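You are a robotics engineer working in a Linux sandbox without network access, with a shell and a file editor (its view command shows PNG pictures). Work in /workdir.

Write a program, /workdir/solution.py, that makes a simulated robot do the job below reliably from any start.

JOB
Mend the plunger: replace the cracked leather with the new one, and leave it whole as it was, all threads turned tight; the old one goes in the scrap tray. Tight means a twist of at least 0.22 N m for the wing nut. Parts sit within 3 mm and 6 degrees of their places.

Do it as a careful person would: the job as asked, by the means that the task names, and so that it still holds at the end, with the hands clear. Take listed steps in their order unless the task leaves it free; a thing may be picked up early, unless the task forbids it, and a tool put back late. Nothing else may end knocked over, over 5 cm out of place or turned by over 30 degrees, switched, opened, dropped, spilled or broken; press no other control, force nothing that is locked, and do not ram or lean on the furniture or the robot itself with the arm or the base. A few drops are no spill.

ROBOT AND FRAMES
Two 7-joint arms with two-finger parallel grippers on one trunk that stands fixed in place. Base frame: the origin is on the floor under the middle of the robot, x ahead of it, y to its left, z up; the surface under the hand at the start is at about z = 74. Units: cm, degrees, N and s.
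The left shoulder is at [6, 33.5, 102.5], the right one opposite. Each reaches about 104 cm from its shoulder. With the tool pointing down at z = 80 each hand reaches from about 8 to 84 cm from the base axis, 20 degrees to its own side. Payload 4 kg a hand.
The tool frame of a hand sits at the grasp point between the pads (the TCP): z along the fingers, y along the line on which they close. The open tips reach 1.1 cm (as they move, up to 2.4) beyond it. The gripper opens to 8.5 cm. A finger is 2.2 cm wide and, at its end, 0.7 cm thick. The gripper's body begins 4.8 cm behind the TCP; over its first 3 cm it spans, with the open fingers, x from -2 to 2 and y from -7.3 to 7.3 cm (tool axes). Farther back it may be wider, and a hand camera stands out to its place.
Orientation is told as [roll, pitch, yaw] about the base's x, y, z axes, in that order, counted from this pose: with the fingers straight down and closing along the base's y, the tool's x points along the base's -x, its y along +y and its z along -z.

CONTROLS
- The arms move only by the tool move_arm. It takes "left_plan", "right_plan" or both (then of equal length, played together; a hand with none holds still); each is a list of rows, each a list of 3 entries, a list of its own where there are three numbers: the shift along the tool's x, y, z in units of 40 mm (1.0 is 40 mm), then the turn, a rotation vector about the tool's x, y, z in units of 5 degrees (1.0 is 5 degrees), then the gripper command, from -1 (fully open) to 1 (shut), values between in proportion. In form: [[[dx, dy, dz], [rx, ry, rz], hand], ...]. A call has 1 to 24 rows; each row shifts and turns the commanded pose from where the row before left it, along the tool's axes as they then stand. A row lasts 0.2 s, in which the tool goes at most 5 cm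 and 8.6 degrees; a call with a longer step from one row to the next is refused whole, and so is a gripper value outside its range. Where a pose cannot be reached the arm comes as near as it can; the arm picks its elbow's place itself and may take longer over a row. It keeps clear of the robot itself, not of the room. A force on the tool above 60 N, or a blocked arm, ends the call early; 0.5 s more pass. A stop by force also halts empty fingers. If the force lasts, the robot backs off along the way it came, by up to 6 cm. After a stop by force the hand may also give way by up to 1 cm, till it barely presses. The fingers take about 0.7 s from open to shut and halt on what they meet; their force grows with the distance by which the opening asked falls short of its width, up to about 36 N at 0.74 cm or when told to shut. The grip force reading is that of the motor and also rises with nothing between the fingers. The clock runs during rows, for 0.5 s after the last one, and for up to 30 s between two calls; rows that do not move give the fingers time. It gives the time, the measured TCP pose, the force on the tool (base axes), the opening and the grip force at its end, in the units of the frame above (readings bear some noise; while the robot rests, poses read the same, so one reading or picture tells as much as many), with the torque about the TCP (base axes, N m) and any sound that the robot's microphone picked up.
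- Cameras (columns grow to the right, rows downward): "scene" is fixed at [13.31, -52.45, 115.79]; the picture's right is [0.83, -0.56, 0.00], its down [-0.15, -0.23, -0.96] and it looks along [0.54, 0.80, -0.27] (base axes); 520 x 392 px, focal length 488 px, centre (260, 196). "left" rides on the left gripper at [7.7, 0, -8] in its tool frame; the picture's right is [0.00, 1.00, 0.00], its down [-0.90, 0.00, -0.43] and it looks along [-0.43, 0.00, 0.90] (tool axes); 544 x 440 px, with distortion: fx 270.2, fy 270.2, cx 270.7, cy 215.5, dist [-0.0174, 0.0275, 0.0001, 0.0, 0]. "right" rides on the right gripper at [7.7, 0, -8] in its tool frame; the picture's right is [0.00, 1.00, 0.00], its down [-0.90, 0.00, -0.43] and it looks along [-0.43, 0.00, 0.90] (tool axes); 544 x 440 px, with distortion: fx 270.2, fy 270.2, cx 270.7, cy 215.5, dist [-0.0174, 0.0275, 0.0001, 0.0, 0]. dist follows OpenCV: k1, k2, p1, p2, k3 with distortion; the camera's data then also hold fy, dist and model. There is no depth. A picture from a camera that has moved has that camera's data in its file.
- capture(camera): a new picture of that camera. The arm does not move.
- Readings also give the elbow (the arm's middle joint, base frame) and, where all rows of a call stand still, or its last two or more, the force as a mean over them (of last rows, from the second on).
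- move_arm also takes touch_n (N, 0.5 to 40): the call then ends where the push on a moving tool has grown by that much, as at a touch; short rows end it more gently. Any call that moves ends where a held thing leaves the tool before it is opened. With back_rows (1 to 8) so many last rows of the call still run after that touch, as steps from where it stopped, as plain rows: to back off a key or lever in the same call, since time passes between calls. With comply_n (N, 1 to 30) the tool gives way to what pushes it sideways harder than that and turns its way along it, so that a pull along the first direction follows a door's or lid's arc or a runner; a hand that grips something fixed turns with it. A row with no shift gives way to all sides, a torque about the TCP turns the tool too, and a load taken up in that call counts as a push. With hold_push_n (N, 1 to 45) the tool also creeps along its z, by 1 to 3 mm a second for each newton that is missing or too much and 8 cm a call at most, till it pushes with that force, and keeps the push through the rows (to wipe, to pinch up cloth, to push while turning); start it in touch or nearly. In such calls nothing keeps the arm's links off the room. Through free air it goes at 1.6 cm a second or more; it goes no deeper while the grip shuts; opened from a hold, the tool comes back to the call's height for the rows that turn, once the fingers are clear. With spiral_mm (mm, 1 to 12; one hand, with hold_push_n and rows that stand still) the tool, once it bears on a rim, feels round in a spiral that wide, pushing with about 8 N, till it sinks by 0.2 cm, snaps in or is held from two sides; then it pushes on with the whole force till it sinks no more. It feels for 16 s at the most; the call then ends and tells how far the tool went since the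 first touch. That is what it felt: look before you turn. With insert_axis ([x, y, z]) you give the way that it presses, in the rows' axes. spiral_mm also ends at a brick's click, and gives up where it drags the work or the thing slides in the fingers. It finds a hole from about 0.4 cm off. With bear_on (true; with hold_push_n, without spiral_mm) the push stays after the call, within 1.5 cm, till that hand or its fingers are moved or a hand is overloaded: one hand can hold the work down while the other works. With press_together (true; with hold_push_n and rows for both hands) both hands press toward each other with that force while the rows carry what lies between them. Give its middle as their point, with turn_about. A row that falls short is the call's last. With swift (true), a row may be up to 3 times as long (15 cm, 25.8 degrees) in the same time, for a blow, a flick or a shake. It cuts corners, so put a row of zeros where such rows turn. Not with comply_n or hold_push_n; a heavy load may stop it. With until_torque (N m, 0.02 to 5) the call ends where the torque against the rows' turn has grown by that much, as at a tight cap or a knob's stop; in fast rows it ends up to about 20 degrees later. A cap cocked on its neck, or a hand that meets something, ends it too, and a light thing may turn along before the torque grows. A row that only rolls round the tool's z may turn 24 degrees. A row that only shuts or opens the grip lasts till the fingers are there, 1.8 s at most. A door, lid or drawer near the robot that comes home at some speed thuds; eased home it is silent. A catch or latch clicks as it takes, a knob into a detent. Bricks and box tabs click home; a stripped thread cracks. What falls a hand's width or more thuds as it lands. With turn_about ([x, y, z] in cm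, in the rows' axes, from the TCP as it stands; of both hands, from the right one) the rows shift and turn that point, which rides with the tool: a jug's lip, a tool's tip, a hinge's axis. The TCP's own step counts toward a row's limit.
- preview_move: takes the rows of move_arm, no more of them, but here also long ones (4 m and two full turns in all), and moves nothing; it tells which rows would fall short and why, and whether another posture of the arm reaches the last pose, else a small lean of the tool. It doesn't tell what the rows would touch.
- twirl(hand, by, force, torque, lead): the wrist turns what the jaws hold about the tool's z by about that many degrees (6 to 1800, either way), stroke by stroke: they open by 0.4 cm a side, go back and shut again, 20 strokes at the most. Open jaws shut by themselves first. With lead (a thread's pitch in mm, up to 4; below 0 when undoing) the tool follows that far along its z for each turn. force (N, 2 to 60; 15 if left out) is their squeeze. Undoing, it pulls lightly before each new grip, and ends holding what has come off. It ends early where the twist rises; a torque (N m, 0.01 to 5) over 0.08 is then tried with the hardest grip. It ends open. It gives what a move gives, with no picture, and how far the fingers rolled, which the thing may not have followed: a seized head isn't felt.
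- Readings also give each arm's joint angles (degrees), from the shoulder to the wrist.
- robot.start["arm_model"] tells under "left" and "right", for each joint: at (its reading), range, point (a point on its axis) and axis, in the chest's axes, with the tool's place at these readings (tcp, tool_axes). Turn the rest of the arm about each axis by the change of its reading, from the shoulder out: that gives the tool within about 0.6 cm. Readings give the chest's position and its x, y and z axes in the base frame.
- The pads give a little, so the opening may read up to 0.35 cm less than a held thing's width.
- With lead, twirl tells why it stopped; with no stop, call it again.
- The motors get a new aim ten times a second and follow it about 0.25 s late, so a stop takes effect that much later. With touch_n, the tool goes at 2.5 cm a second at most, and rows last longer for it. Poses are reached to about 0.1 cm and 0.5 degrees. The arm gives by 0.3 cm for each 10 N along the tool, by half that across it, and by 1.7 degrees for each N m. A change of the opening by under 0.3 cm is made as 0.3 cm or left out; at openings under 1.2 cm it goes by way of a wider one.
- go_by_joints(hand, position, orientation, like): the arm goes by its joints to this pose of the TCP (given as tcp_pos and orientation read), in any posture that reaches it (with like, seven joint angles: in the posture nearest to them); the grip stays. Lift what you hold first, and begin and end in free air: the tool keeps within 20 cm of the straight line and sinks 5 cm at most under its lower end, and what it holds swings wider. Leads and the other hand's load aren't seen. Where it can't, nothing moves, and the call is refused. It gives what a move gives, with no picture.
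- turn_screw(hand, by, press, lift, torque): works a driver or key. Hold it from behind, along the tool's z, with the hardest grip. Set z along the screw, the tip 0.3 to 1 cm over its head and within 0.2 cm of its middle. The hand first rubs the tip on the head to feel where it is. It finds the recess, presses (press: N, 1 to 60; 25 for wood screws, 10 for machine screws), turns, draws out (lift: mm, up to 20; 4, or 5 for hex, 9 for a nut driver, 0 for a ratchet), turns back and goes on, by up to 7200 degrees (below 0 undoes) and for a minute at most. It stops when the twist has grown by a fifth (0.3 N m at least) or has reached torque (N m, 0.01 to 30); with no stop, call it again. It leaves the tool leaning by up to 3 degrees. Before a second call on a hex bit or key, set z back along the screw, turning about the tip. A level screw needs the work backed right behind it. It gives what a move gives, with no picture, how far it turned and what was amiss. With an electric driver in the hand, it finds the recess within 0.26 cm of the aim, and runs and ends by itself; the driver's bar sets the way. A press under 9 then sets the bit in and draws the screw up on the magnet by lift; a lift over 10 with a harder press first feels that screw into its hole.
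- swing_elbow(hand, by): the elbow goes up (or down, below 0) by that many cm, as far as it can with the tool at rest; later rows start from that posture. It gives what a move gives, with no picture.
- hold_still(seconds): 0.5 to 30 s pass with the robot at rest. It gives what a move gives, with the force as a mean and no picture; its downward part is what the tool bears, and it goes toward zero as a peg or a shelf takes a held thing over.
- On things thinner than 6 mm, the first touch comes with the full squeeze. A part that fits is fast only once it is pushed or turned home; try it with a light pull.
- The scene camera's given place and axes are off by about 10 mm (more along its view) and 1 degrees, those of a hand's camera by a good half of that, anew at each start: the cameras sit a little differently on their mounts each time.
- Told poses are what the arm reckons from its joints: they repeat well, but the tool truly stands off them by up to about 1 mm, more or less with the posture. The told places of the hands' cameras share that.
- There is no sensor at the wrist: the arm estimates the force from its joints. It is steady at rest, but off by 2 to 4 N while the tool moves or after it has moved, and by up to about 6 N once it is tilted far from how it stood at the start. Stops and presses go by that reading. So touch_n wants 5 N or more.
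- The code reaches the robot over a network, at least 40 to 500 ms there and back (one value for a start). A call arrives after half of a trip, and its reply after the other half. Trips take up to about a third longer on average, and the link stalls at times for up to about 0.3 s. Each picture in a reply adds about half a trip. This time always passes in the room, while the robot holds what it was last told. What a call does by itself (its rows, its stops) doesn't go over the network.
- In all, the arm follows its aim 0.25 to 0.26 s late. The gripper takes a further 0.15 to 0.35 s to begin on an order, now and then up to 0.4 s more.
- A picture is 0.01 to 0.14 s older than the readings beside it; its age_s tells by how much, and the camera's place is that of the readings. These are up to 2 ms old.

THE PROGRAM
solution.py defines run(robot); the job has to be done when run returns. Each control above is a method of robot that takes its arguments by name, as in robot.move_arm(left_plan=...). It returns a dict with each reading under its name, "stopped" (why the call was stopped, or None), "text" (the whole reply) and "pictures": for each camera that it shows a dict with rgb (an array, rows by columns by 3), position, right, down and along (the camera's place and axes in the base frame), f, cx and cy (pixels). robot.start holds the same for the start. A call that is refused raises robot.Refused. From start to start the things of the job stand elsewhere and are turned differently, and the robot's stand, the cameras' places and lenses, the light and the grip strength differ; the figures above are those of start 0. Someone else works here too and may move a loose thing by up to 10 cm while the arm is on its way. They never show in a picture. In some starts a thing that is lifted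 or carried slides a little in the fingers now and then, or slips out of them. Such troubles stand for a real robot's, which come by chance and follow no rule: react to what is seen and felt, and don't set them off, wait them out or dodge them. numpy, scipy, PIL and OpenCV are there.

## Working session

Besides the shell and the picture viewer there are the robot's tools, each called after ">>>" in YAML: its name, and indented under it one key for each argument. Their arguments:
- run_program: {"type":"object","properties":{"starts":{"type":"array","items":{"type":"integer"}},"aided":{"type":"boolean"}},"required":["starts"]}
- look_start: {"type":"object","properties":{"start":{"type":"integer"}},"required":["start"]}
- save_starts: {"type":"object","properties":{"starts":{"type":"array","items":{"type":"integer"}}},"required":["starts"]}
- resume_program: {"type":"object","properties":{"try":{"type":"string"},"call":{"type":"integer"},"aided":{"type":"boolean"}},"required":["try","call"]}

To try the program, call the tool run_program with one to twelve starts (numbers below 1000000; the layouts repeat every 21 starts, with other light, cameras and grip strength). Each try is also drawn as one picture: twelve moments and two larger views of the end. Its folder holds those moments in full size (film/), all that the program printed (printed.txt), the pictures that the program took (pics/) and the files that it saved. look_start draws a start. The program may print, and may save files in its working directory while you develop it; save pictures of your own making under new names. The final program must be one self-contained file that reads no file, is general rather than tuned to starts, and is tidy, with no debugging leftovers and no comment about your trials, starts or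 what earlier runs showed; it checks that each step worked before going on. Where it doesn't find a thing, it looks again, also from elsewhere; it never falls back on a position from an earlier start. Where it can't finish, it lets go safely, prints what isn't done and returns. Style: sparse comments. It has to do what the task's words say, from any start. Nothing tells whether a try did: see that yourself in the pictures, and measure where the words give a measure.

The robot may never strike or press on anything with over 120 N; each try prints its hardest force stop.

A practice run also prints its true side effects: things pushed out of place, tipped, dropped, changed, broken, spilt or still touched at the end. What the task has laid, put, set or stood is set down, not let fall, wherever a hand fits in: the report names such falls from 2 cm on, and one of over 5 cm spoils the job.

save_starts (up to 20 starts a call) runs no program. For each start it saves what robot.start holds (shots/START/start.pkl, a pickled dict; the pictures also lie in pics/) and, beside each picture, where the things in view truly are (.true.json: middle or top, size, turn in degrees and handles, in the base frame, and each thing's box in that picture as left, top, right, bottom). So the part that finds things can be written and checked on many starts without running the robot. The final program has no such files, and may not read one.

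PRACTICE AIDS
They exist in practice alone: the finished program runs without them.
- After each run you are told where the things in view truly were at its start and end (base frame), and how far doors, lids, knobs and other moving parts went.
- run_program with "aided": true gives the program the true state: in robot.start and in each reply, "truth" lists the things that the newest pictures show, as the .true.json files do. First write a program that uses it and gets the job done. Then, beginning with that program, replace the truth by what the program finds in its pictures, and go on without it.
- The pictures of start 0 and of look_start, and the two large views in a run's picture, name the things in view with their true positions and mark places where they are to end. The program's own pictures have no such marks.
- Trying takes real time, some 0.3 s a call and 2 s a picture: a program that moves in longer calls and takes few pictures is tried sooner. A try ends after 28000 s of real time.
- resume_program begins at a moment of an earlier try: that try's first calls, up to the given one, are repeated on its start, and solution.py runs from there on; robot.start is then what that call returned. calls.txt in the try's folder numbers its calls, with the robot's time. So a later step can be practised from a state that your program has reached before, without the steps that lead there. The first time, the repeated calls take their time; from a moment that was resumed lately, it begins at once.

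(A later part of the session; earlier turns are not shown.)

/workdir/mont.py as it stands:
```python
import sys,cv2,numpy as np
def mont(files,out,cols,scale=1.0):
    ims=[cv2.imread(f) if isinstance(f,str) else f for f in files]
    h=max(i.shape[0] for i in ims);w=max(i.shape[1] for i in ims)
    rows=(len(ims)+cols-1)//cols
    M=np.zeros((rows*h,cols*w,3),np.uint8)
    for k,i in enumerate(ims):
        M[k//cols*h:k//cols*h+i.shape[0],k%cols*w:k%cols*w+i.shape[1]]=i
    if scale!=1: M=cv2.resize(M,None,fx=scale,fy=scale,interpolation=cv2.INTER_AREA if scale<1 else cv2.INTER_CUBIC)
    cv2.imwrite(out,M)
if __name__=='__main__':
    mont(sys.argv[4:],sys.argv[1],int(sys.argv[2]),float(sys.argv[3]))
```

```bash
cd /workdir; head -14 runs/003_start0/printed.txt; P=runs/003_start0/pics; python3 mont.py v/a.png 2 1.3 $(ls $P/*_right.png | tail -4)
```

```text
w 3.8 [43.97 -8.02 79.06] [ 0.  -0.1  0. ] F [ 1.  -2.5  1.8] M [ 0.27  0.12 -0.03] w 8.53 0.1   
touch 8.9 [43.99 -8.06 75.13] [ 0.  -0.1  0. ] F [-0.1 -1.   1.5] M [ 0.    0.05 -0.06] w 8.53 0.1 stopped in row 22 (right hand): the force on the tool changed by as much as was asked; the commanded pose now lies on the row's line, as far along as the tool got ["stopped in row 22 (right hand): the force on the tool changed by as much as was asked; the commanded pose now lies on the row's line, as far along as the tool got"] 
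w 11.2 [44.   -7.98 77.99] [ 0.1 -0.1  0. ] F [ 0.3 -0.2  1.2] M [-0.18  0.15 -0.14] w 7.05 0.0   
touch 15.1 [44.01 -7.95 75.68] [ 0.  -0.1  0. ] F [0.2 0.2 1.5] M [-0.22  0.22 -0.08] w 7.05 0.5 stopped in row 15 (right hand): the force on the tool changed by as much as was asked; the commanded pose now lies on the row's line, as far along as the tool got ["stopped in row 15 (right hand): the force on the tool changed by as much as was asked; the commanded pose now lies on the row's line, as far along as the tool got"] 
w 17.5 [44.   -8.05 77.97] [ 0.1 -0.1  0. ] F [-0.5 -0.3  1.1] M [-0.18  0.09 -0.27] w 5.72 0.0   
touch 21.0 [44.05 -8.05 75.98] [ 0.1 -0.1  0. ] F [ 0.1 -1.1  1. ] M [-0.14  0.13 -0.16] w 5.72 0.3 stopped in row 14 (right hand): the force on the tool changed by as much as was asked; the commanded pose now lies on the row's line, as far along as the tool got ["stopped in row 14 (right hand): the force on the tool changed by as much as was asked; the commanded pose now lies on the row's line, as far along as the tool got"] 
w 23.3 [43.96 -8.01 78.02] [ 0.1 -0.2  0. ] F [-0.1 -1.5  0.1] M [ 0.09  0.03 -0.08] w 4.05 0.1   
touch 26.2 [44.   -7.97 76.29] [ 0.  -0.1  0. ] F [ 0.5 -1.3  2.1] M [-0.04  0.05 -0.17] w 4.05 0.6 stopped in row 11 (right hand): the force on the tool changed by as much as was asked; the commanded pose now lies on the row's line, as far along as the tool got ["stopped in row 11 (right hand): the force on the tool changed by as much as was asked; the commanded pose now lies on the row's line, as far along as the tool got"] 
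w 28.6 [43.96 -7.98 77.97] [ 0.1 -0.2  0. ] F [-0.2 -0.6  0.8] M [-0.14  0.02 -0.22] w 2.32 0.1   
touch 31.4 [43.92 -8.03 76.45] [ 0.1 -0.1  0. ] F [-0.8 -0.3  1.9] M [-0.23 -0.17 -0.16] w 2.32 0.1 stopped in row 10 (right hand): the force on the tool changed by as much as was asked; the commanded pose now lies on the row's line, as far along as the tool got ["stopped in row 10 (right hand): the force on the tool changed by as much as was asked; the commanded pose now lies on the row's line, as far along as the tool got"] 
w 33.7 [44.03 -7.97 78.03] [ 0.1 -0.2  0. ] F [-0.5 -1.3  1.5] M [ 0.05 -0.09 -0.16] w 0.49 0.1   
touch 36.4 [44.03 -7.99 76.47] [ 0.1 -0.2  0. ] F [-0.7 -1.1  2.2] M [ 0.2  -0.06 -0.09] w 0.49 0.1 stopped in row 10 (right hand): the force on the tool changed by as much as was asked; the commanded pose now lies on the row's line, as far along as the tool got ["stopped in row 10 (right hand): the force on the tool changed by as much as was asked; the commanded pose now lies on the row's line, as far along as the tool got"] 
down 47.5 [58.04  5.03 90.22] [-3.000e-01  1.000e-01 -1.797e+02] F [ 0.1 -1.1  1.2] M [ 0.05  0.06 -0.04] w 5.56 0.0   
grip 49.9 [58.05  5.02 90.24] [   0.2   -0.2 -179.7] F [ 0.9 -1.8  0.9] M [ 0.17  0.01 -0.08] w 4.0 35.4   [([58.0, 5.0, 88.2], -90.0, 0)]
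```

View /workdir/v/a.png

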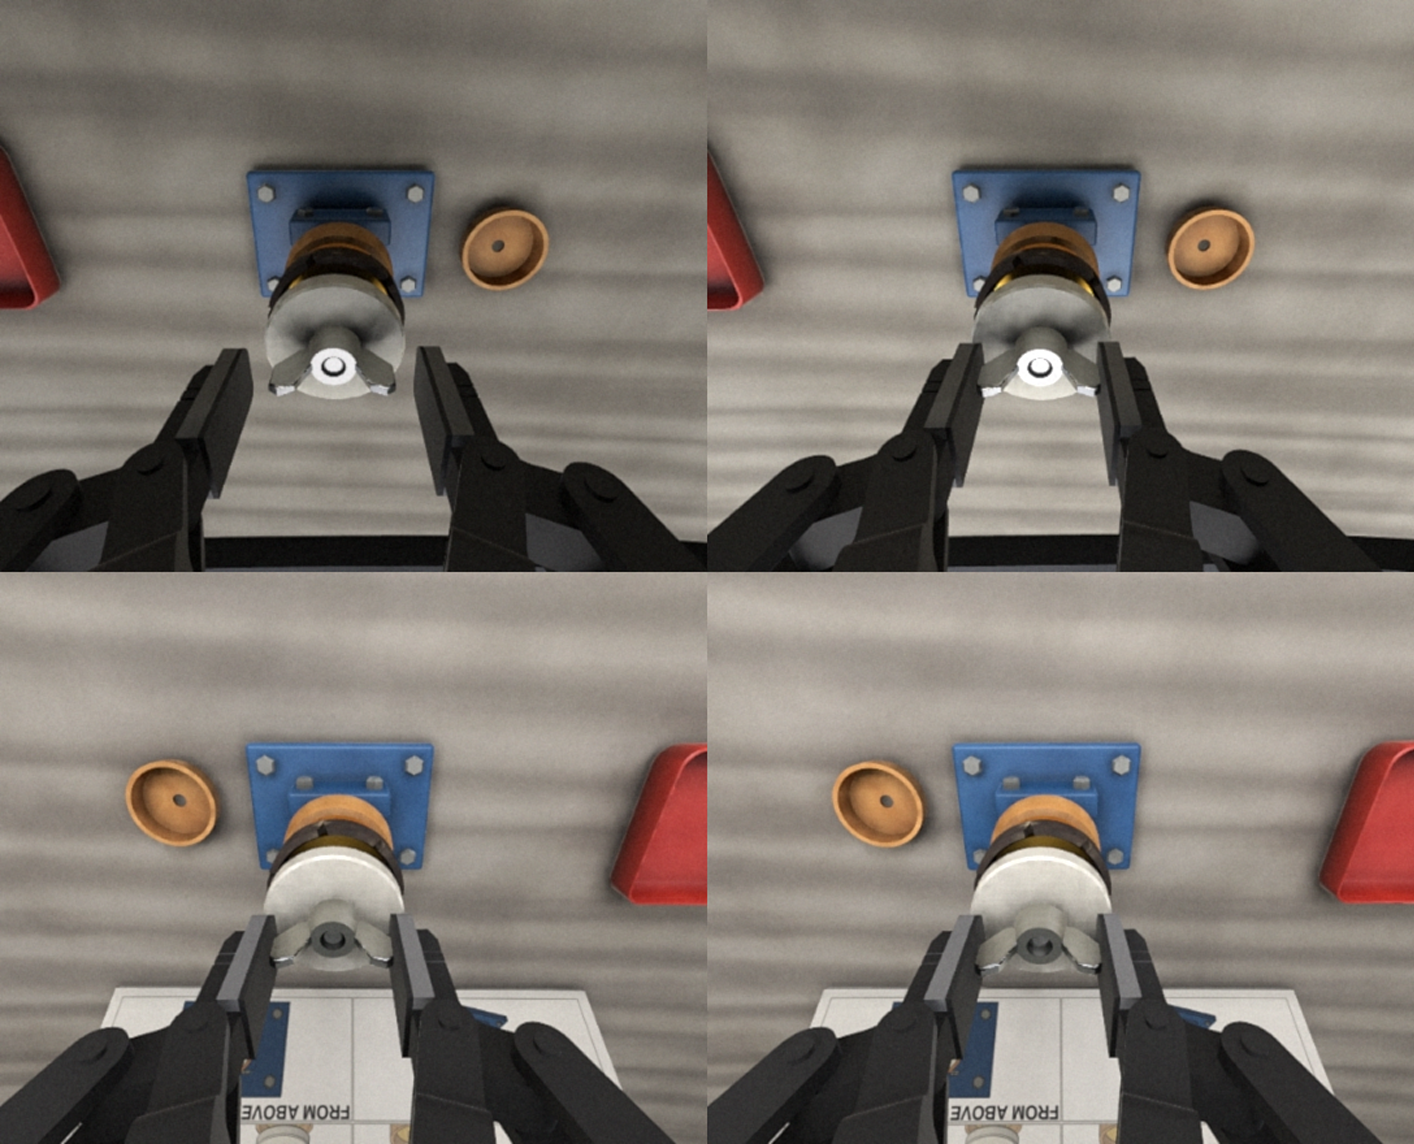

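```bash
cd /workdir; cat > base.py <<'E'
import numpy as np, cv2, pickle, json
from scipy.spatial.transform import Rotation as Rot
np.set_printoptions(suppress=True,precision=2,linewidth=200)
DOWN = np.diag([-1.0, 1.0, -1.0])
def axes(rpy):
    return Rot.from_euler('xyz', rpy, degrees=True).as_matrix() @ DOWN
def gw(w): return float(np.clip(1-2*w/8.5,-1,1))
def ext(w): return float(np.interp(w,[0.5,2.32,4.05,5.72,7.05,8.53],[2.45,2.42,2.27,1.98,1.66,1.12]))
class Arm:
    def __init__(s, robot, side, g=-1.0):
        s.robot=robot; s.side=side; s.last=robot.start; s.g=g
        s.cp=s.p; s.cR=s.R
    def rd(s,k): return np.array(s.last[s.side+'_'+k])
    @property
    def p(s): return s.rd('tcp_pos')
    @property
    def R(s): return axes(s.rd('orientation'))
    def rows(s,rows,**kw):
        s.last=s.robot.move_arm(**{s.side+'_plan':rows},**kw)
        for d,r,g in rows:
            s.cp=s.cp+s.cR@np.array(d)*4; s.cR=s.cR@Rot.from_rotvec(np.array(r)*5,degrees=True).as_matrix(); s.g=g
        if s.last['stopped'] or 'hold_push_n' in kw:
            s.cp[2]=s.p[2]
            dz=Rot.from_matrix(s.cR.T@s.R).as_rotvec()[2]
            s.cR=s.cR@Rot.from_rotvec([0,0,dz]).as_matrix()
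        if 'spiral_mm' in kw: s.cp=s.p
        return s.last
    def move(s,p=None,R=None,g=None,step=4.0,rstep=8.0,tail=0,**kw):
        p0,R0=s.cp,s.cR
        p=p0 if p is None else np.array(p,float); R=R0 if R is None else R
        if np.isscalar(R): R=axes([0,0,R])
        if g is not None: s.g=g
        rv=Rot.from_matrix(R0.T@R).as_rotvec(degrees=True)
        n=max(1,int(np.ceil(max(np.linalg.norm(p-p0)/step,np.linalg.norm(rv)/rstep))))
        rows=[];Rk=R0
        for i in range(n):
            rows.append([(Rk.T@(p-p0)/n/4).tolist(),(rv/n/5).tolist(),float(s.g)])
            Rk=Rk@Rot.from_rotvec(rv/n,degrees=True).as_matrix()
        rows+=[[[0,0,0],[0,0,0],float(s.g)]]*tail
        for i in range(0,len(rows),24):
            s.rows(rows[i:i+24],**kw)
            if s.last['stopped']: break
        return s.last
    def z(s,z,**kw): return s.move([s.cp[0],s.cp[1],z],**kw)
    def dz(s,d,**kw): return s.z(s.cp[2]+d,**kw)
    def roll(s,deg,lead=0,step=22.5,**kw):
        n=int(np.ceil(abs(deg)/step))
        return s.rows([[[0,0,deg/360*lead/n/4],[0,0,deg/n/5],s.g]]*n,**kw)
    def grip(s,g,n=1):
        s.g=g; return s.rows([[[0,0,0],[0,0,0],float(g)]]*n)
    def call(s,name,**kw):
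        s.last=getattr(s.robot,name)(**kw); return s.last
    def cap(s):
        r=s.robot.capture(camera=s.side); return r['pictures'][s.side]
def T(r,name):
    return [ (x['centre'],x['yaw'],x.get('tilt')) for x in r.get('truth',[]) if x['name']==name]
def sh(a,tag,name=None):
    l=a.last
    extra=[x[:230] for x in l['text'].split('\n') if not x.startswith(('left_','right_','t:','chest','right joints','left joints','stopped'))]
    print(tag,l['t'],a.p,a.rd('orientation'),'F',a.rd('ft_force'),'M',a.rd('moment'),'w',a.rd('width'),a.rd('grasp_force'),(l['stopped'] or '')[:90],extra or '',T(l,name) if name else '')
E
cat base.py - > solution.py <<'E'
def run(robot):
    a=Arm(robot,'right',gw(5.5))
    a.cp=np.array([58.04,5.02,90.2]); a.cR=axes([0,0,0.1])
    a.z(90.4)
    for k in range(20):
        a.grip(gw(5.2))
        a.roll(180)
        a.grip(1)
        a.roll(-180,0.125); sh(a,'undo','wing nut')
        f0=a.rd('ft_force')[2]
        a.dz(0.2); sh(a,'   pull','wing nut')
        if a.rd('ft_force')[2]-f0>-3.5: break
        a.dz(-0.2)
    a.cap()
    a.dz(0.2); sh(a,'   pull','wing nut')
    a.dz(1.5,touch_n=8,step=0.2); sh(a,'   pull','wing nut')
    a.cap()
E
```

```text
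(no output)
```

>>> resume_program:
  try: "003_start0"
  call: 54
  aided: true

```text
start 0: the program ran to its end; ended at 130 s after 16 calls; force stops 0; side effects: pl nut is still touched; picture: runs/004_start0/film.png
truly, at the start (base frame, cm): new leather middle [58.0, 5.0, 81.3], turned -90.0 degrees; plunger spacer middle [58.0, 5.0, 82.8], turned -90.0 degrees; new leather middle [57.3, -6.0, 74.8], turned -173.0 degrees; plunger follower middle [58.0, 5.0, 85.0], turned -90.0 degrees; nylon guide disc middle [58.0, 5.0, 86.6], turned -90.0 degrees; wing nut middle [58.0, 5.0, 88.2], turned -90.0 degrees; cracked leather middle [58.0, 5.0, 84.3], turned -90.0 degrees; scrap top [59.0, 32.0, 74.4], turned -90.0 degrees; scrap tray middle [59.0, 32.0, 75.2], turned -90.0 degrees
truly, at the end (base frame, cm): new leather middle [58.0, 5.0, 81.3], turned -90.0 degrees; plunger spacer middle [58.0, 5.0, 82.8], turned -90.0 degrees; new leather middle [57.3, -6.0, 74.8], turned -173.0 degrees; plunger follower middle [58.0, 5.0, 85.0], turned -90.0 degrees; nylon guide disc middle [58.0, 5.0, 86.6], turned -90.0 degrees; wing nut middle [58.0, 5.0, 88.7], turned 90.0 degrees; cracked leather middle [58.0, 5.0, 84.3], turned -90.0 degrees; scrap top [59.0, 32.0, 74.4], turned -90.0 degrees; plunger leaflet middle [84.4, 5.8, 87.3], turned -91.0 degrees; scrap tray middle [59.0, 32.0, 75.2], turned -90.0 degrees
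undo 113.8 [58.01  5.   90.46] [ 0.  -0.2  0.3] F [-1.1 -0.9  0.9] M [ 0.06  0.1  -0.08] w 4.0 35.4   [([58.0, 5.0, 88.6], -90.0, 0)]
   pull 114.8 [58.01  5.   90.46] [ 0.  -0.2  0.2] F [ 0.1 -0.5 -3.4] M [ 0.06  0.07 -0.07] w 4.0 35.9   [([58.0, 5.0, 88.6], -90.0, 0)]
undo 125.6 [58.05  5.01 90.51] [ 0.1 -0.3  0.3] F [-2.1  0.1  0. ] M [ 0.22 -0.18 -0.13] w 4.0 35.8   [([58.0, 5.0, 88.7], 90.0, 0)]
   pull 126.5 [58.06  5.01 90.51] [ 0.1 -0.1  0.1] F [-1.6 -0.8 -3.3] M [ 0.42 -0.13 -0.13] w 4.0 35.6   [([58.0, 5.0, 88.7], 90.0, 0)]
   pull 127.9 [58.06  5.01 90.52] [0.  0.  0.1] F [ -0.8   0.  -10. ] M [ 0.28 -0.12 -0.16] w 4.0 35.5   [([58.0, 5.0, 88.7], 90.0, 0)]
   pull 129.6 [58.06  5.01 90.52] [0.  0.  0.1] F [-1.4 -1.1 -0.1] M [ 0.02 -0.03 -0.15] w 4.0 35.7 stopped in row 4 (right hand): the force on the tool changed by as much as was asked; the   [([58.0, 5.0, 88.7], 90.0, 0)]
```

```bash
cd /workdir; cat base.py - > solution.py <<'E'
def run(robot):
    a=Arm(robot,'right',1.0)
    a.cp=np.array([58.04,5.02,90.52]); a.cR=axes([0,0,0.1])
    for k in range(20):
        a.grip(gw(5.2))
        a.roll(180)
        a.grip(1)
        a.roll(-180,0.125); sh(a,'undo','wing nut')
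        z0=a.p[2]
        a.dz(0.25); sh(a,'   pull','wing nut')
        if a.p[2]-z0>0.1: break
        a.dz(-0.25)
    a.cap()
    a.dz(0.2); sh(a,'   pull','wing nut')
    a.dz(1.5,touch_n=8,step=0.2); sh(a,'   pull','wing nut')
    a.cap()
E
```

```text
(no output)
```

>>> resume_program:
  try: "004_start0"
  call: 70
  aided: true

```text
start 0: the program ran to its end; ended at 203 s after 39 calls; force stops 0; side effects: pl nut is still touched; picture: runs/005_start0/film.png
truly, at the start (base frame, cm): new leather middle [58.0, 5.0, 81.3], turned -90.0 degrees; plunger spacer middle [58.0, 5.0, 82.8], turned -90.0 degrees; new leather middle [57.3, -6.0, 74.8], turned -173.0 degrees; plunger follower middle [58.0, 5.0, 85.0], turned -90.0 degrees; nylon guide disc middle [58.0, 5.0, 86.6], turned -90.0 degrees; wing nut middle [58.0, 5.0, 88.2], turned -90.0 degrees; cracked leather middle [58.0, 5.0, 84.3], turned -90.0 degrees; scrap top [59.0, 32.0, 74.4], turned -90.0 degrees; scrap tray middle [59.0, 32.0, 75.2], turned -90.0 degrees
truly, at the end (base frame, cm): new leather middle [58.0, 5.0, 81.3], turned -90.0 degrees; plunger spacer middle [58.0, 5.0, 82.8], turned -90.0 degrees; new leather middle [57.3, -6.0, 74.8], turned -173.0 degrees; plunger follower middle [58.0, 5.0, 85.0], turned -90.0 degrees; nylon guide disc middle [58.0, 5.0, 86.6], turned -90.0 degrees; wing nut middle [58.0, 5.0, 91.0], turned 89.0 degrees; cracked leather middle [58.0, 5.0, 84.3], turned -90.0 degrees; scrap top [59.0, 32.0, 74.4], turned -90.0 degrees; plunger leaflet middle [84.4, 5.8, 87.3], turned -91.0 degrees; scrap tray middle [59.0, 32.0, 75.2], turned -90.0 degrees
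undo 139.7 [58.06  5.01 90.6 ] [ 0.1 -0.2  0.1] F [-2.2 -0.8  1.4] M [ 0.21 -0.05 -0.1 ] w 4.0 35.6   [([58.0, 5.0, 88.7], -90.0, 0)]
   pull 140.7 [58.07  5.01 90.6 ] [0.1 0.  0. ] F [-1.5 -0.5 -5.6] M [ 0.34 -0.05 -0.09] w 4.0 35.5   [([58.0, 5.0, 88.7], -90.0, 0)]
undo 151.1 [58.07  5.02 90.72] [ 0.1 -0.2  0.3] F [-1.8  0.1  0.5] M [-0.03 -0.03 -0.18] w 4.0 36.2   [([58.0, 5.0, 88.8], 90.0, 0)]
   pull 152.1 [58.07  5.02 90.72] [0.1 0.  0.1] F [-0.2  0.2 -4.3] M [-0.06  0.06 -0.13] w 4.0 35.8   [([58.0, 5.0, 88.8], 90.0, 0)]
undo 162.3 [58.    5.01 90.76] [ 0.1 -0.2  0.2] F [-1.3 -1.3  1.6] M [ 0.33 -0.01 -0.27] w 4.0 35.6   [([58.0, 5.0, 88.9], -90.0, 0)]
   pull 163.3 [58.    5.01 90.76] [ 0.1 -0.2  0.1] F [ 0.2 -0.4 -4.3] M [ 0.3   0.   -0.27] w 4.0 36.5   [([58.0, 5.0, 88.9], -90.0, 0)]
undo 174.2 [58.07  5.02 90.87] [ 0.1 -0.2  0.3] F [-1.4 -0.3  1.5] M [ 0.09  0.18 -0.15] w 4.0 35.6   [([58.0, 5.0, 88.9], 90.0, 0)]
   pull 175.2 [58.07  5.02 90.87] [ 0.1 -0.2  0.2] F [-0.4 -0.4 -2.6] M [ 0.11  0.15 -0.13] w 4.0 35.7   [([58.0, 5.0, 88.9], 90.0, 0)]
undo 185.7 [58.04  5.01 90.97] [ 0.1 -0.1  0.1] F [-2.6 -0.9  1.5] M [ 0.11 -0.12 -0.22] w 4.0 35.7   [([58.0, 5.0, 89.0], -90.0, 0)]
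   pull 186.7 [58.04  5.01 90.97] [ 0.1 -0.1  0. ] F [-0.9 -0.5 -2.8] M [ 0.1  -0.1  -0.23] w 4.0 35.4   [([58.0, 5.0, 89.0], -90.0, 0)]
undo 197.4 [58.09  4.98 91.04] [0.1 0.  0.1] F [-0.3 -0.5  1.7] M [ 0.2  -0.11 -0.15] w 4.0 35.7   [([58.0, 5.0, 89.0], 90.0, 0)]
   pull 198.4 [58.11  4.94 91.34] [ 0.   0.  -0.1] F [-0.2 -1.1  1.2] M [ 0.15 -0.21 -0.17] w 4.0 35.5   [([58.0, 5.0, 89.3], 89.0, 0)]
   pull 199.8 [58.08  4.97 91.5 ] [ 0.   0.  -0.1] F [-0.1 -1.2  1.2] M [ 0.14 -0.16 -0.14] w 4.0 36.0   [([58.0, 5.0, 89.5], 89.0, 0)]
   pull 202.2 [58.03  4.99 93.  ] [ 0.   0.  -0.1] F [-0.4 -0.7  0.9] M [ 0.05 -0.25 -0.2 ] w 4.0 35.6   [([58.0, 5.0, 91.0], 89.0, 0)]
```

```bash
cd /workdir; cat base.py - > solution.py <<'E'
def run(robot):
    a=Arm(robot,'right',1.0)
    a.cp=np.array([58.04,5.02,93]); a.cR=axes([0,0,0.0])
    def put(xy,z,name,w):
        a.move([*xy,a.cp[2]]); a.z(z+1); a.cap()
        a.z(z-0.4,touch_n=5,step=0.15); sh(a,'touch',name)
        a.grip(gw(w)); sh(a,'open',name)
        a.dz(5); a.cap(); a.z(94)
    put([45,-16],74+3.15,'wing nut',5.2)
    a.move([58,5,94],g=gw(7)); a.cap()
    a.z(86.0+ext(5.2)); a.cap(); a.grip(1); sh(a,'grip','nylon guide disc'); a.cap()
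    a.dz(3,step=0.3,touch_n=10); sh(a,'lift','nylon guide disc'); a.cap()
    a.z(94)
    put([45,-6],74+ext(5.2),'nylon guide disc',6.5)
    a.move([58,5,94],g=gw(3.2)); a.cap()
    a.z(85.25+ext(2.3)); a.cap(); a.grip(1); sh(a,'grip','plunger follower'); a.cap()
    a.dz(0.3); sh(a,'lift','plunger follower')
    a.dz(5,step=0.3,touch_n=10); sh(a,'lift','plunger follower'); a.cap()
E
```

```text
(no output)
```

>>> resume_program:
  try: "005_start0"
  call: 109
  aided: true

```text
start 0: the program ran to its end; ended at 250 s after 34 calls; force stops 0; side effects: pl follower is still touched; picture: runs/006_start0/film.png
truly, at the start (base frame, cm): new leather middle [58.0, 5.0, 81.3], turned -90.0 degrees; plunger spacer middle [58.0, 5.0, 82.8], turned -90.0 degrees; new leather middle [57.3, -6.0, 74.8], turned -173.0 degrees; plunger follower middle [58.0, 5.0, 85.0], turned -90.0 degrees; nylon guide disc middle [58.0, 5.0, 86.6], turned -90.0 degrees; wing nut middle [58.0, 5.0, 88.2], turned -90.0 degrees; cracked leather middle [58.0, 5.0, 84.3], turned -90.0 degrees; scrap top [59.0, 32.0, 74.4], turned -90.0 degrees; scrap tray middle [59.0, 32.0, 75.2], turned -90.0 degrees
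truly, at the end (base frame, cm): new leather middle [58.0, 5.0, 81.3], turned -90.0 degrees; plunger spacer middle [58.0, 5.0, 82.8], turned -90.0 degrees; new leather middle [57.3, -6.0, 74.8], turned -173.0 degrees; plunger follower middle [58.1, 4.9, 90.1], turned -90.0 degrees; nylon guide disc middle [45.0, -6.0, 74.4], turned -90.0 degrees; wing nut middle [45.1, -16.0, 75.1], turned 90.0 degrees; cracked leather middle [58.0, 5.0, 84.3], turned -90.0 degrees; scrap top [59.0, 32.0, 74.4], turned -90.0 degrees; plunger leaflet middle [84.4, 5.8, 87.3], turned -91.0 degrees; scrap tray middle [59.0, 32.0, 75.2], turned -90.0 degrees
touch 209.6 [ 45.16 -16.06  77.11] [-0.1  0.   0.3] F [-0.3 -0.3  2.6] M [-0.13  0.03 -0.06] w 4.0 36.3 stopped in row 10 (right hand): the force on the tool changed by as much as was asked; the  [([45.1, -16.0, 75.2], 90.0, 0)]
open 211.4 [ 45.16 -16.06  77.11] [-0.1  0.   0.3] F [-0.2 -0.2  2.3] M [-0.12  0.02 -0.06] w 5.24 0.0   [([45.1, -16.0, 75.1], 90.0, 0)]
grip 222.3 [58.15  4.94 88.  ] [0.  0.  0.3] F [-0.6 -0.4  0.2] M [ 0.01 -0.13 -0.24] w 5.21 35.6   [([58.0, 4.9, 86.7], -90.0, 1)]
lift 225.4 [58.12  4.91 91.13] [0.  0.  0.3] F [-0.6 -0.2 -0.1] M [-0.06 -0.06 -0.23] w 5.21 35.5   [([58.0, 4.9, 89.8], -90.0, 1)]
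touch 233.8 [45.11 -6.12 76.12] [0.  0.  0.3] F [-0.4 -1.1  1.3] M [ 0.03 -0.02 -0.25] w 5.21 35.4 stopped in row 10 (right hand): the force on the tool changed by as much as was asked; the  [([45.0, -6.1, 74.8], -90.0, 1)]
open 235.2 [45.12 -6.11 76.12] [0.  0.  0.3] F [-0.3 -0.6  0.7] M [ 0.01 -0.03 -0.26] w 6.56 0.0   [([45.0, -6.0, 74.4], -90.0, 0)]
grip 243.7 [58.13  4.93 87.69] [0.  0.  0.3] F [1.  0.1 1.6] M [ 0.03  0.11 -0.21] w 2.4 36.2   [([58.0, 5.0, 85.0], -90.0, 0)]
lift 245.0 [58.12  4.94 87.96] [0.  0.  0.3] F [ 0.2 -0.3 -0.1] M [ 0.04 -0.05 -0.23] w 2.4 36.1   [([58.0, 5.0, 85.3], -90.0, 0)]
lift 249.9 [58.17  4.89 92.75] [0.  0.1 0.3] F [ 0.  -0.1 -0.4] M [-0.17  0.05 -0.21] w 2.4 35.5   [([58.1, 4.9, 90.1], -90.0, 0)]
```

```bash
cd /workdir; P=runs/006_start0/pics; ls $P | grep png | tr '\n' ' '; python3 mont.py v/a.png 4 0.95 $(ls runs/005_start0/pics/*_right.png | tail -1) $(ls $P/*_right.png | tail -11)
```

```text
141_right.png 144_right.png 149_right.png 152_right.png 154_right.png 157_right.png 159_right.png 163_right.png 168_right.png 171_right.png 173_right.png 175_right.png 179_right.png 
```

View /workdir/v/a.png

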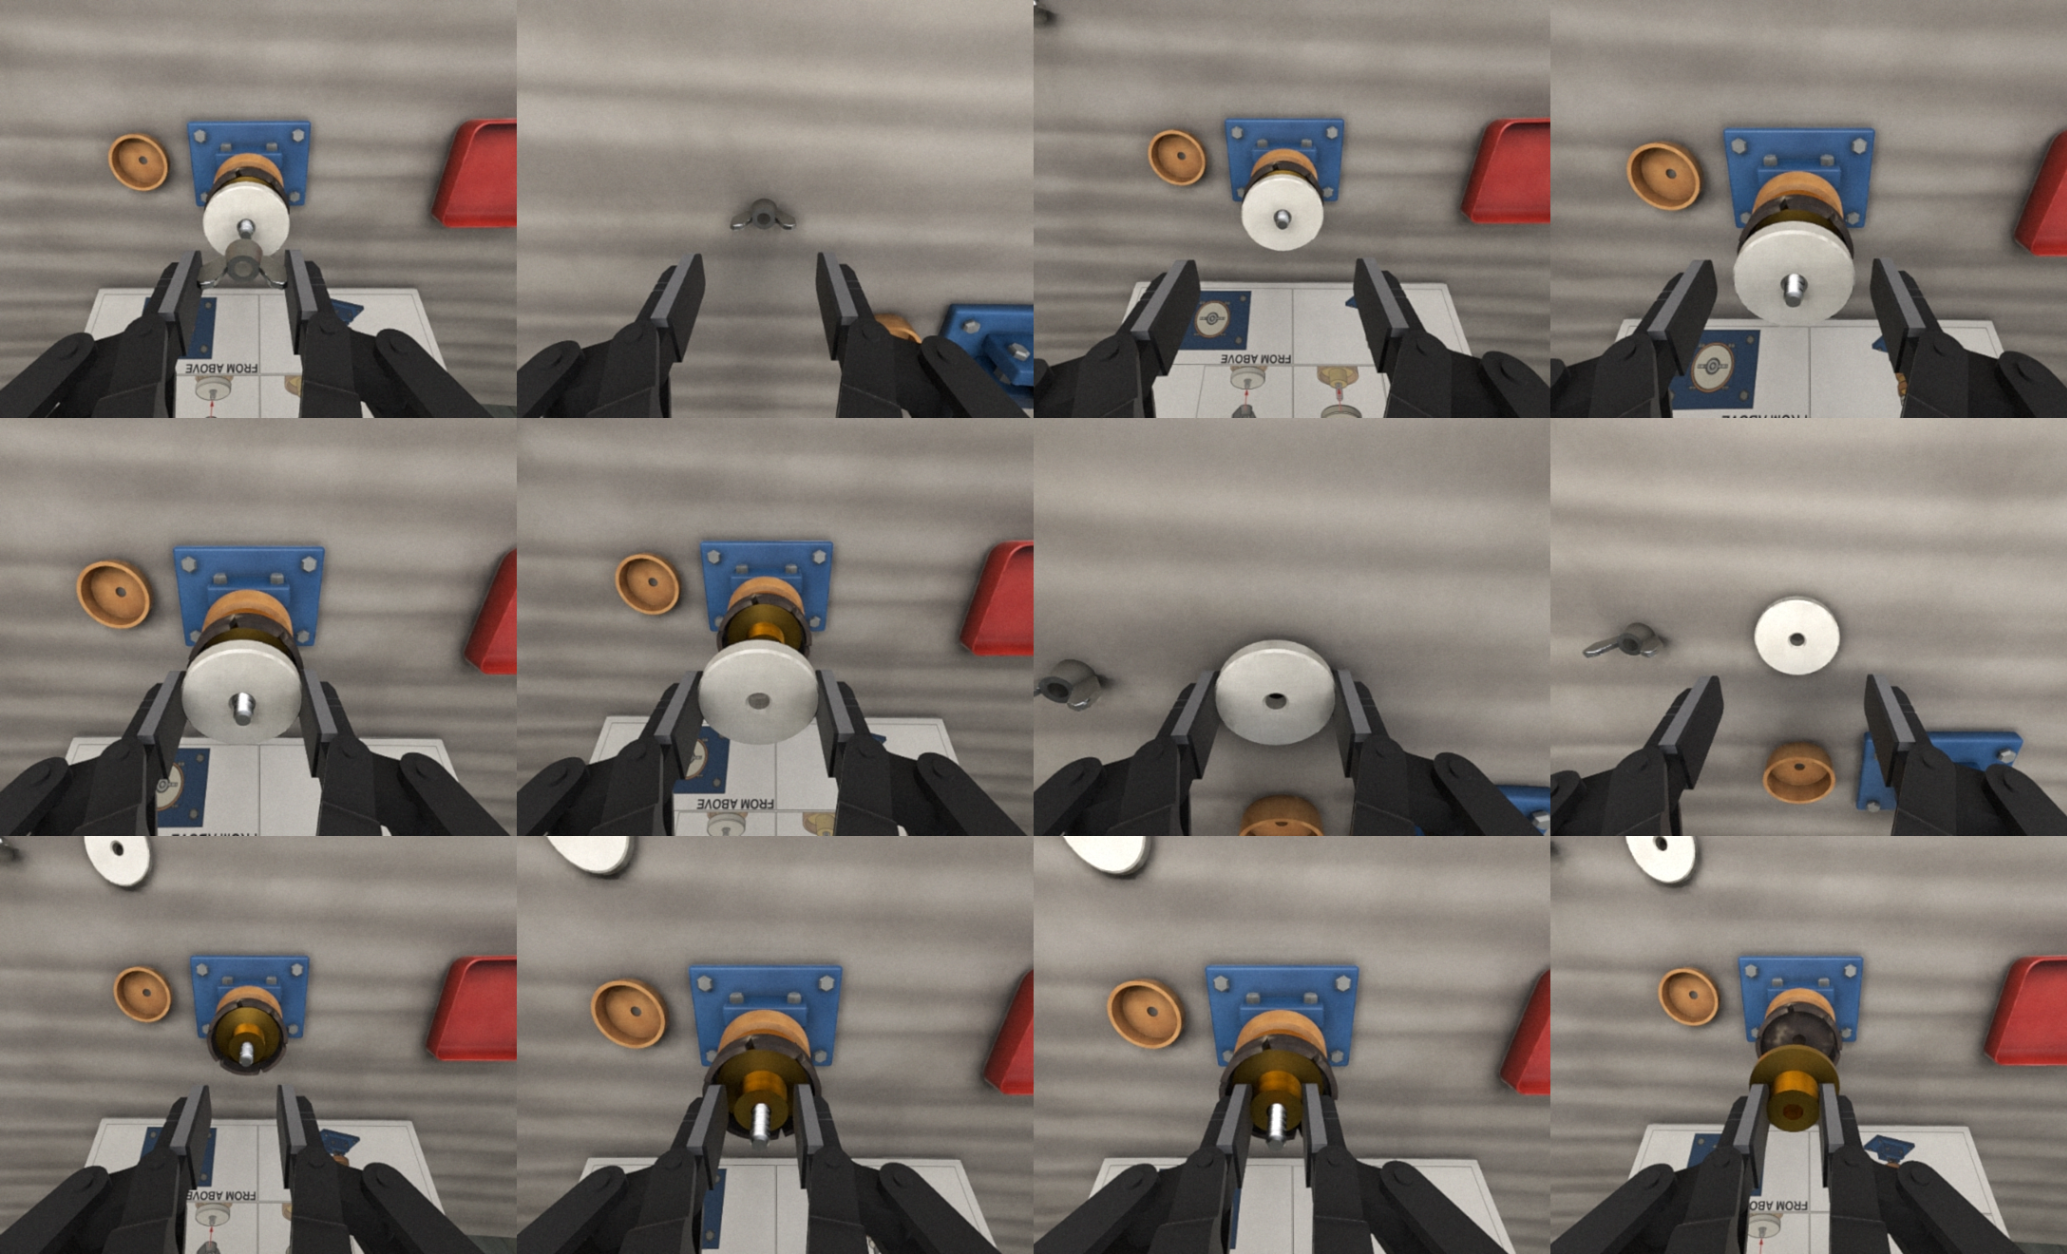

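```bash
cd /workdir; python3 - <<'E'
s=open('base.py').read()
s=s.replace("    def z(s,z","""    def at(s,p,yaw=None,**kw):
        p=np.array(p,float); R=s.cR.copy() if yaw is None else axes([0,0,yaw])
        s.move(p,R,tail=1,**kw)
        for i in range(3):
            e=p-s.p; er=np.linalg.norm(Rot.from_matrix(s.R.T@R).as_rotvec(degrees=True))
            if np.linalg.norm(e)<0.04 and er<0.3: break
            s.cp=s.p; s.cR=s.R
            s.move(p,R,tail=1)
            print('      corr',e,round(er,2),'->',p-s.p,s.rd('orientation'))
    def z(s,z""",1)
open('base.py','w').write(s)
E
cat base.py - > solution.py <<'E'
def run(robot):
    a=Arm(robot,'right',1.0)
    def put(xy,z,name,w):
        a.move([*xy,a.cp[2]],0); a.z(z+1)
        a.z(z-0.4,touch_n=5,step=0.15); sh(a,'touch',name)
        a.grip(gw(w)); sh(a,'open',name)
        a.dz(5); a.cap(); a.z(93)
    def fit(xy,z,w,wo,zs,name):
        a.move([*xy,93],0,g=gw(wo)); a.at([*xy,z],0); a.grip(1); sh(a,'grip',name)
        a.z(93); a.move([58,5,93]); a.at([58,5,z-74+88.6],0); sh(a,'over',name); a.cap()
        a.z(z-74+zs-0.3,touch_n=6,step=0.2); sh(a,'down',name); a.cap()
        a.grip(gw(wo)); sh(a,'open',name); a.z(93); a.cap()
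    put([45,4],74+1.35+ext(2.3),'plunger follower',3.4)
    a.move([58,5,93],g=gw(7.2)); a.cap()
    a.at([58,5,83.7+ext(5.7)],0); a.grip(1); sh(a,'grip','cracked leather'); a.cap()
    a.dz(0.3); sh(a,'lift','cracked leather')
    a.dz(5,step=0.3,touch_n=10); sh(a,'lift','cracked leather'); a.cap()
    put([45,14],74.2+ext(5.7),'cracked leather',7.2)
    fit([57.3,-6],74.2+ext(5.7),5.7,7,83.5,'new leather')
    fit([45,4],74+1.35+ext(2.3),2.4,3.3,83.9,'plunger follower')
    fit([45,-6],74.15+ext(5.2),5.2,6.5,86.2,'nylon guide disc')
    a.move([45.1,-16,93],0,g=gw(5.5)); a.at([45.1,-16,77.0],0); a.grip(1); sh(a,'grip','wing nut')
    a.z(93); a.move([58,5,93]); a.at([58,5,91.5],0); sh(a,'over','wing nut'); a.cap()
E
```

```text
(no output)
```

>>> resume_program:
  try: "006_start0"
  call: 143
  aided: true

```text
start 0: the program ran to its end; ended at 398 s after 94 calls; force stops 0; side effects: pl nut is still touched; pl worn was dropped, not set down; picture: runs/007_start0/film.png
truly, at the start (base frame, cm): new leather middle [58.0, 5.0, 81.3], turned -90.0 degrees; plunger spacer middle [58.0, 5.0, 82.8], turned -90.0 degrees; new leather middle [57.3, -6.0, 74.8], turned -173.0 degrees; plunger follower middle [58.0, 5.0, 85.0], turned -90.0 degrees; nylon guide disc middle [58.0, 5.0, 86.6], turned -90.0 degrees; wing nut middle [58.0, 5.0, 88.2], turned -90.0 degrees; cracked leather middle [58.0, 5.0, 84.3], turned -90.0 degrees; scrap top [59.0, 32.0, 74.4], turned -90.0 degrees; scrap tray middle [59.0, 32.0, 75.2], turned -90.0 degrees
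truly, at the end (base frame, cm): new leather middle [58.0, 5.0, 81.3], turned -90.0 degrees; plunger spacer middle [58.0, 5.1, 82.8], turned -90.0 degrees; new leather middle [52.2, 19.1, 74.8], turned 26.0 degrees; plunger follower middle [56.2, -3.1, 75.1], turned 71.0 degrees; nylon guide disc middle [58.0, 5.0, 84.0], turned -90.0 degrees; wing nut middle [58.1, 5.0, 89.5], turned 90.0 degrees; cracked leather middle [47.1, 13.4, 74.8], turned -89.0 degrees; scrap top [58.9, 32.3, 74.4], turned -92.0 degrees; plunger leaflet middle [84.4, 5.8, 87.3], turned -91.0 degrees; scrap tray middle [58.9, 32.3, 75.2], turned -92.0 degrees
2 -0.08] 0.42 -> [-0.04 -0.01 -0.09] [-0.1 -0.2  0.2]
      corr [-0.04 -0.01 -0.09] 0.3 -> [-0.05  0.03 -0.09] [0.4 0.  0.2]
      corr [-0.05  0.03 -0.09] 0.45 -> [ 0.   -0.02 -0.09] [-0.1 -0.4 -0.3]
over 350.2 [58.    5.02 92.46] [-0.1 -0.4 -0.3] F [1.8 0.1 6.9] M [ 0.19  0.02 -0.22] w 2.67 35.5  ['stops so far: 1'] [([57.8, 4.7, 89.3], -79.0, 11)]
down 352.1 [57.99  5.02 92.46] [-0.3 -0.2 -0.3] F [ 0.  -1.3  1.6] M [ 0.14  0.09 -0.24] w 2.67 36.5 stopped in row 4 (right hand): the force on the tool changed by as much as was asked; the  ['stops so far: 1'] [([57.8, 4.7, 89.3], -79.0, 11)]
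open 353.9 [57.87  5.01 92.46] [-0.7  0.1 -0.3] F [ 0.3 -1.3  1. ] M [ 0.11  0.05 -0.23] w 3.32 0.0  ['heard: thud', 'stops so far: 1'] [([56.5, -3.0, 75.4], 74.0, 169)]
      corr [ 0.15  0.06 -0.05] 0.64 -> [ 0.02  0.06 -0.02] [ 0.   0.1 -0.3]
      corr [ 0.02  0.06 -0.02] 0.32 -> [-0.07 -0.04 -0.01] [-0.2 -0.4  0.3]
      corr [-0.07 -0.04 -0.01] 0.54 -> [0.01 0.07 0.  ] [ 0.1  0.1 -0.2]
grip 364.7 [44.99 -6.07 76.22] [ 0.1  0.1 -0.3] F [ 0.6 -0.5  1.5] M [ 0.02  0.   -0.32] w 5.21 35.2  ['stops so far: 1'] [([45.0, -6.0, 74.5], -90.0, 0)]
      corr [-0.01  0.18 -0.07] 0.32 -> [-0.02 -0.11  0.02] [0.1 0.1 0.2]
      corr [-0.02 -0.11  0.02] 0.24 -> [0.02 0.01 0.01] [0.1 0.1 0.2]
over 371.9 [57.98  4.99 90.81] [0.1 0.1 0.2] F [ 0.  -0.9  2.6] M [-0.12 -0.14 -0.21] w 5.21 35.9  ['stops so far: 1'] [([58.0, 5.0, 89.0], -89.0, 0)]
down 375.9 [58.07  4.95 88.13] [ 0.1  0.1 -0.3] F [-0.6 -0.5  2.8] M [-0.21 -0.14 -0.2 ] w 5.21 35.4  ['stops so far: 1'] [([58.0, 5.0, 86.3], -90.0, 0)]
open 377.7 [58.05  4.98 88.17] [ 0.1  0.1 -0.3] F [-0.8 -0.4  3.1] M [-0.22 -0.15 -0.2 ] w 6.48 0.1  ['stops so far: 1'] [([58.0, 5.0, 84.0], -90.0, 0)]
      corr [-0.03  0.04  0.01] 0.32 -> [ 0.06 -0.02 -0.02] [0.  0.1 0.2]
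      corr [ 0.06 -0.02 -0.02] 0.22 -> [-0.05  0.05 -0.02] [0.1 0.1 0.2]
      corr [-0.05  0.05 -0.02] 0.24 -> [ 0.07 -0.01 -0.01] [-0.2 -0.3 -0.3]
grip 388.7 [ 45.04 -15.98  77.03] [-0.3 -0.3 -0.3] F [-0.2 -1.7  4.4] M [-0.06  0.07 -0.16] w 4.0 35.6  ['stops so far: 1'] [([45.1, -16.0, 75.1], 90.0, 0)]
      corr [ 0.02  0.01 -0.06] 0.54 -> [ 0.05 -0.04  0.05] [0.1 0.1 0.2]
      corr [ 0.05 -0.04  0.05] 0.24 -> [ 0.01 -0.02  0.01] [ 0.1  0.  -0.3]
      corr [ 0.01 -0.02  0.01] 0.32 -> [-0.03  0.    0.02] [0.1 0.1 0.2]
over 397.4 [58.03  5.   91.48] [0.1 0.1 0.2] F [ 0.  -1.4  2.7] M [ 0.02 -0.13 -0.16] w 4.0 35.7  ['stops so far: 1'] [([58.1, 5.0, 89.5], 90.0, 0)]
```

```bash
cd /workdir; cut -c1-260 runs/007_start0/printed.txt | grep -v corr | head -14
```

```text
touch 271.7 [44.85  4.04 78.74] [ 0.  -0.1 -0.2] F [0.5 0.  2.1] M [-0.05  0.16 -0.2 ] w 0.0 27.4 stopped in row 6 (right hand): the force on the tool changed by as much as was asked; the   [([44.7, 3.9, 75.1], -85.0, 0)]
open 273.0 [44.84  4.02 78.73] [-0.1 -0.1 -0.2] F [0.5 0.  2. ] M [-0.05  0.16 -0.2 ] w 3.4 0.0   [([44.7, 4.4, 75.1], -85.0, 0)]
grip 286.8 [58.04  5.04 85.84] [0.1 0.2 0. ] F [ 0.  -2.1  5.1] M [ 0.15  0.12 -0.11] w 5.08 33.8   [([58.0, 5.1, 84.3], -90.0, 0)]
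lift 288.2 [58.04  5.04 85.93] [0.1 0.2 0. ] F [ 0.7 -1.6  1.8] M [ 0.17  0.07 -0.13] w 5.08 33.9   [([58.0, 5.1, 84.4], -90.0, 0)]
lift 292.4 [58.    5.05 90.91] [0.1 0.2 0. ] F [1.3 0.2 1.3] M [-0.1   0.19 -0.35] w 5.08 34.1   [([58.0, 5.1, 89.4], -90.0, 0)]
touch 300.1 [47.18 12.5  88.62] [0.1 0.2 0. ] F [1.7 0.4 2. ] M [-0.32  0.33 -0.01] w 5.08 33.7   [([47.2, 12.5, 87.1], -90.0, 0)]
open 301.5 [47.18 12.5  88.63] [0.1 0.2 0. ] F [1.6 0.4 2.1] M [-0.31  0.33 -0.01] w 7.24 0.1  ['heard: thud'] [([47.1, 13.5, 74.9], -89.0, 1)]
grip 314.7 [57.37 -5.55 77.01] [ 0.1 -0.7  0. ] F [-0.5  4.  17.8] M [ 0.05  0.05 -0.14] w 1.19 33.4  ['stops so far: 1'] [([58.0, 5.0, 81.3], -90.0, 180), ([57.3, -5.2, 76.8], -178.0, 80)]
over 323.6 [58.03  5.09 91.  ] [ 0.1 -0.5 -0.1] F [ 3.1  1.9 17.6] M [ 0.17  0.05 -0.26] w 1.16 33.0  ['stops so far: 1'] [([58.0, 5.0, 81.3], -90.0, 180), ([58.0, 5.5, 90.8], -178.0, 80)]
down 325.4 [57.82  5.33 90.46] [ 0.4 -0.2  0.2] F [ 0.9 -0.6  2.6] M [ 0.16 -0.01 -0.29] w 1.16 33.1 stopped in row 3 (right hand): the force on the tool changed by as much as was asked; the  ['stops so far: 1'] [([58.0, 5.0, 81.3], -90.0, 180), ([57.8, 5.7, 9
open 327.6 [57.84  5.32 90.51] [ 0.3 -0.2  0.2] F [ 0.9 -1.   2.8] M [ 0.12 -0.02 -0.29] w 7.05 0.0  ['stops so far: 1'] [([58.0, 5.0, 81.3], -90.0, 180), ([57.8, 8.9, 90.2], -178.0, 72)]
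grip 342.4 [45.12  4.17 78.28] [ 0.3  0.2 -0.4] F [ 0.8 -0.8  9.7] M [ 0.16  0.07 -0.15] w 2.81 35.4  ['stops so far: 1'] [([44.9, 3.9, 75.3], -80.0, 5)]
over 350.2 [58.    5.02 92.46] [-0.1 -0.4 -0.3] F [1.8 0.1 6.9] M [ 0.19  0.02 -0.22] w 2.67 35.5  ['stops so far: 1'] [([57.8, 4.7, 89.3], -79.0, 11)]
down 352.1 [57.99  5.02 92.46] [-0.3 -0.2 -0.3] F [ 0.  -1.3  1.6] M [ 0.14  0.09 -0.24] w 2.67 36.5 stopped in row 4 (right hand): the force on the tool changed by as much as was asked; the  ['stops so far: 1'] [([57.8, 4.7, 89.3], -79.0, 11)]
```

View /workdir/runs/007_start0/film.png

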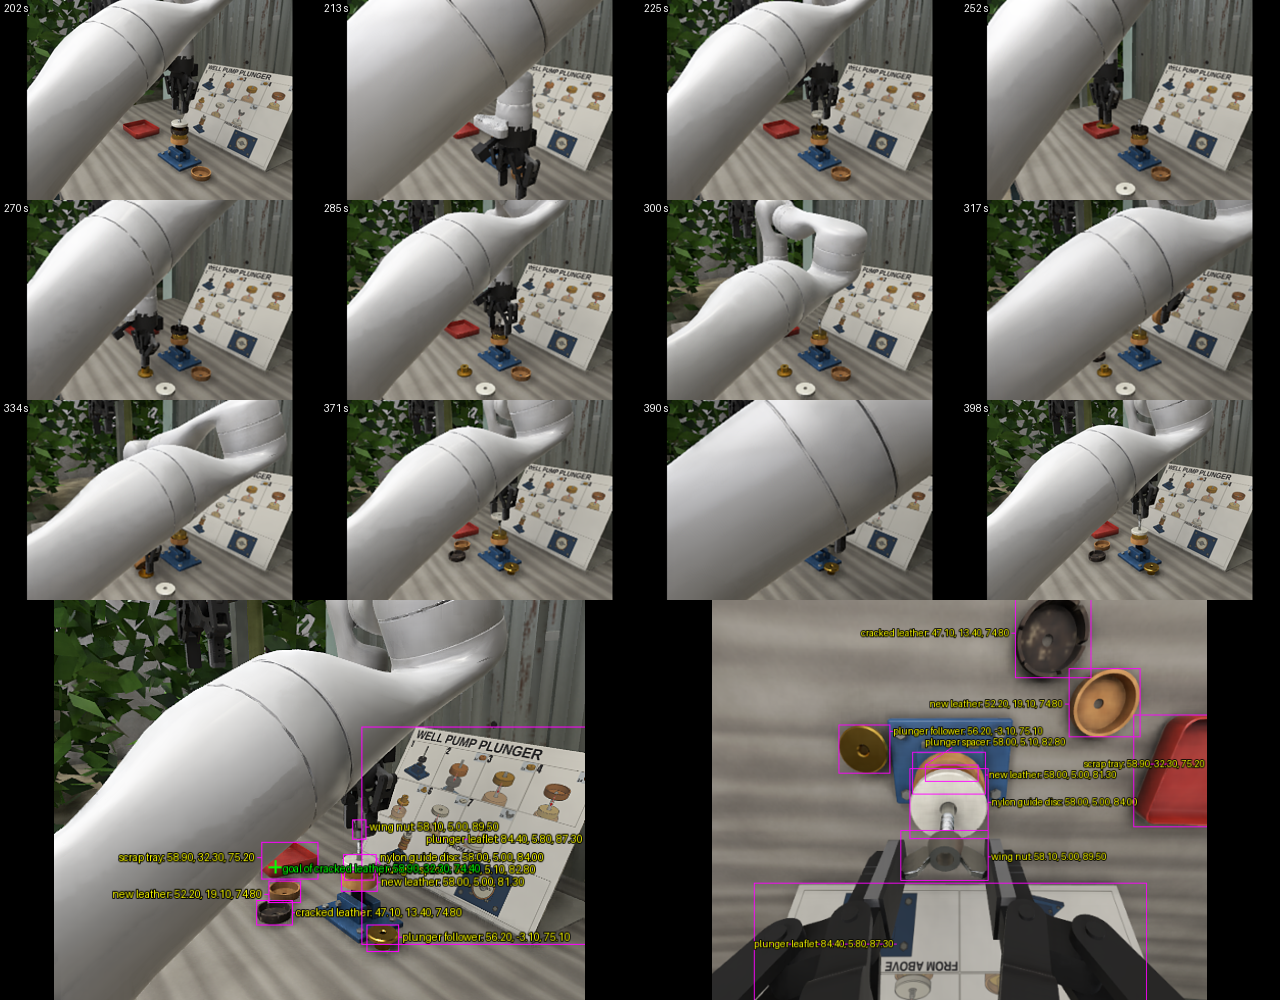

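```bash
cd /workdir; python3 - <<'E'
s=open('base.py').read()
i=s.index("    def at("); j=s.index("    def z(s,z")
s=s[:i]+"""    def at(s,p,yaw=None,**kw):
        p=np.array(p,float); R=s.cR.copy() if yaw is None else axes([0,0,yaw])
        s.move(p,R,tail=1,**kw)
        for i in range(3):
            e=p-s.p
            if np.linalg.norm(e[:2])<0.06: break
            s.cp=s.cp-0.6*e
            s.move(p,R,tail=1)
"""+s[j:]
s=s.replace("        if 'spiral_mm' in kw","        if s.last['stopped'] and 'as much as was asked' not in s.last['stopped']: print('   STOP',s.last['t'],s.p,s.last['stopped'])\n        if 'spiral_mm' in kw")
s=s.replace("(l['stopped'] or '')[:90]","(l['stopped'] or '')[:18]")
open('base.py','w').write(s)
E
sed -n '/^def run/,$p' solution.py | sed "s/^    a=Arm(robot,'right',1.0)/    b=Arm(robot,'left'); b.move([30,50,112]); a=Arm(robot,'right',1.0); a.last=b.last; sh(a,'begin','plunger follower')/" > body.py; cat base.py body.py > solution.py; sed -n 142,150p runs/007_start0/calls.txt
```

```text
142 249.9 s move_arm
143 250.2 s capture
144 251.9 s move_arm
145 252.8 s move_arm
146 258.6 s move_arm
147 264.1 s move_arm
148 269.7 s move_arm
149 271.7 s move_arm
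150 273.0 s move_arm
```

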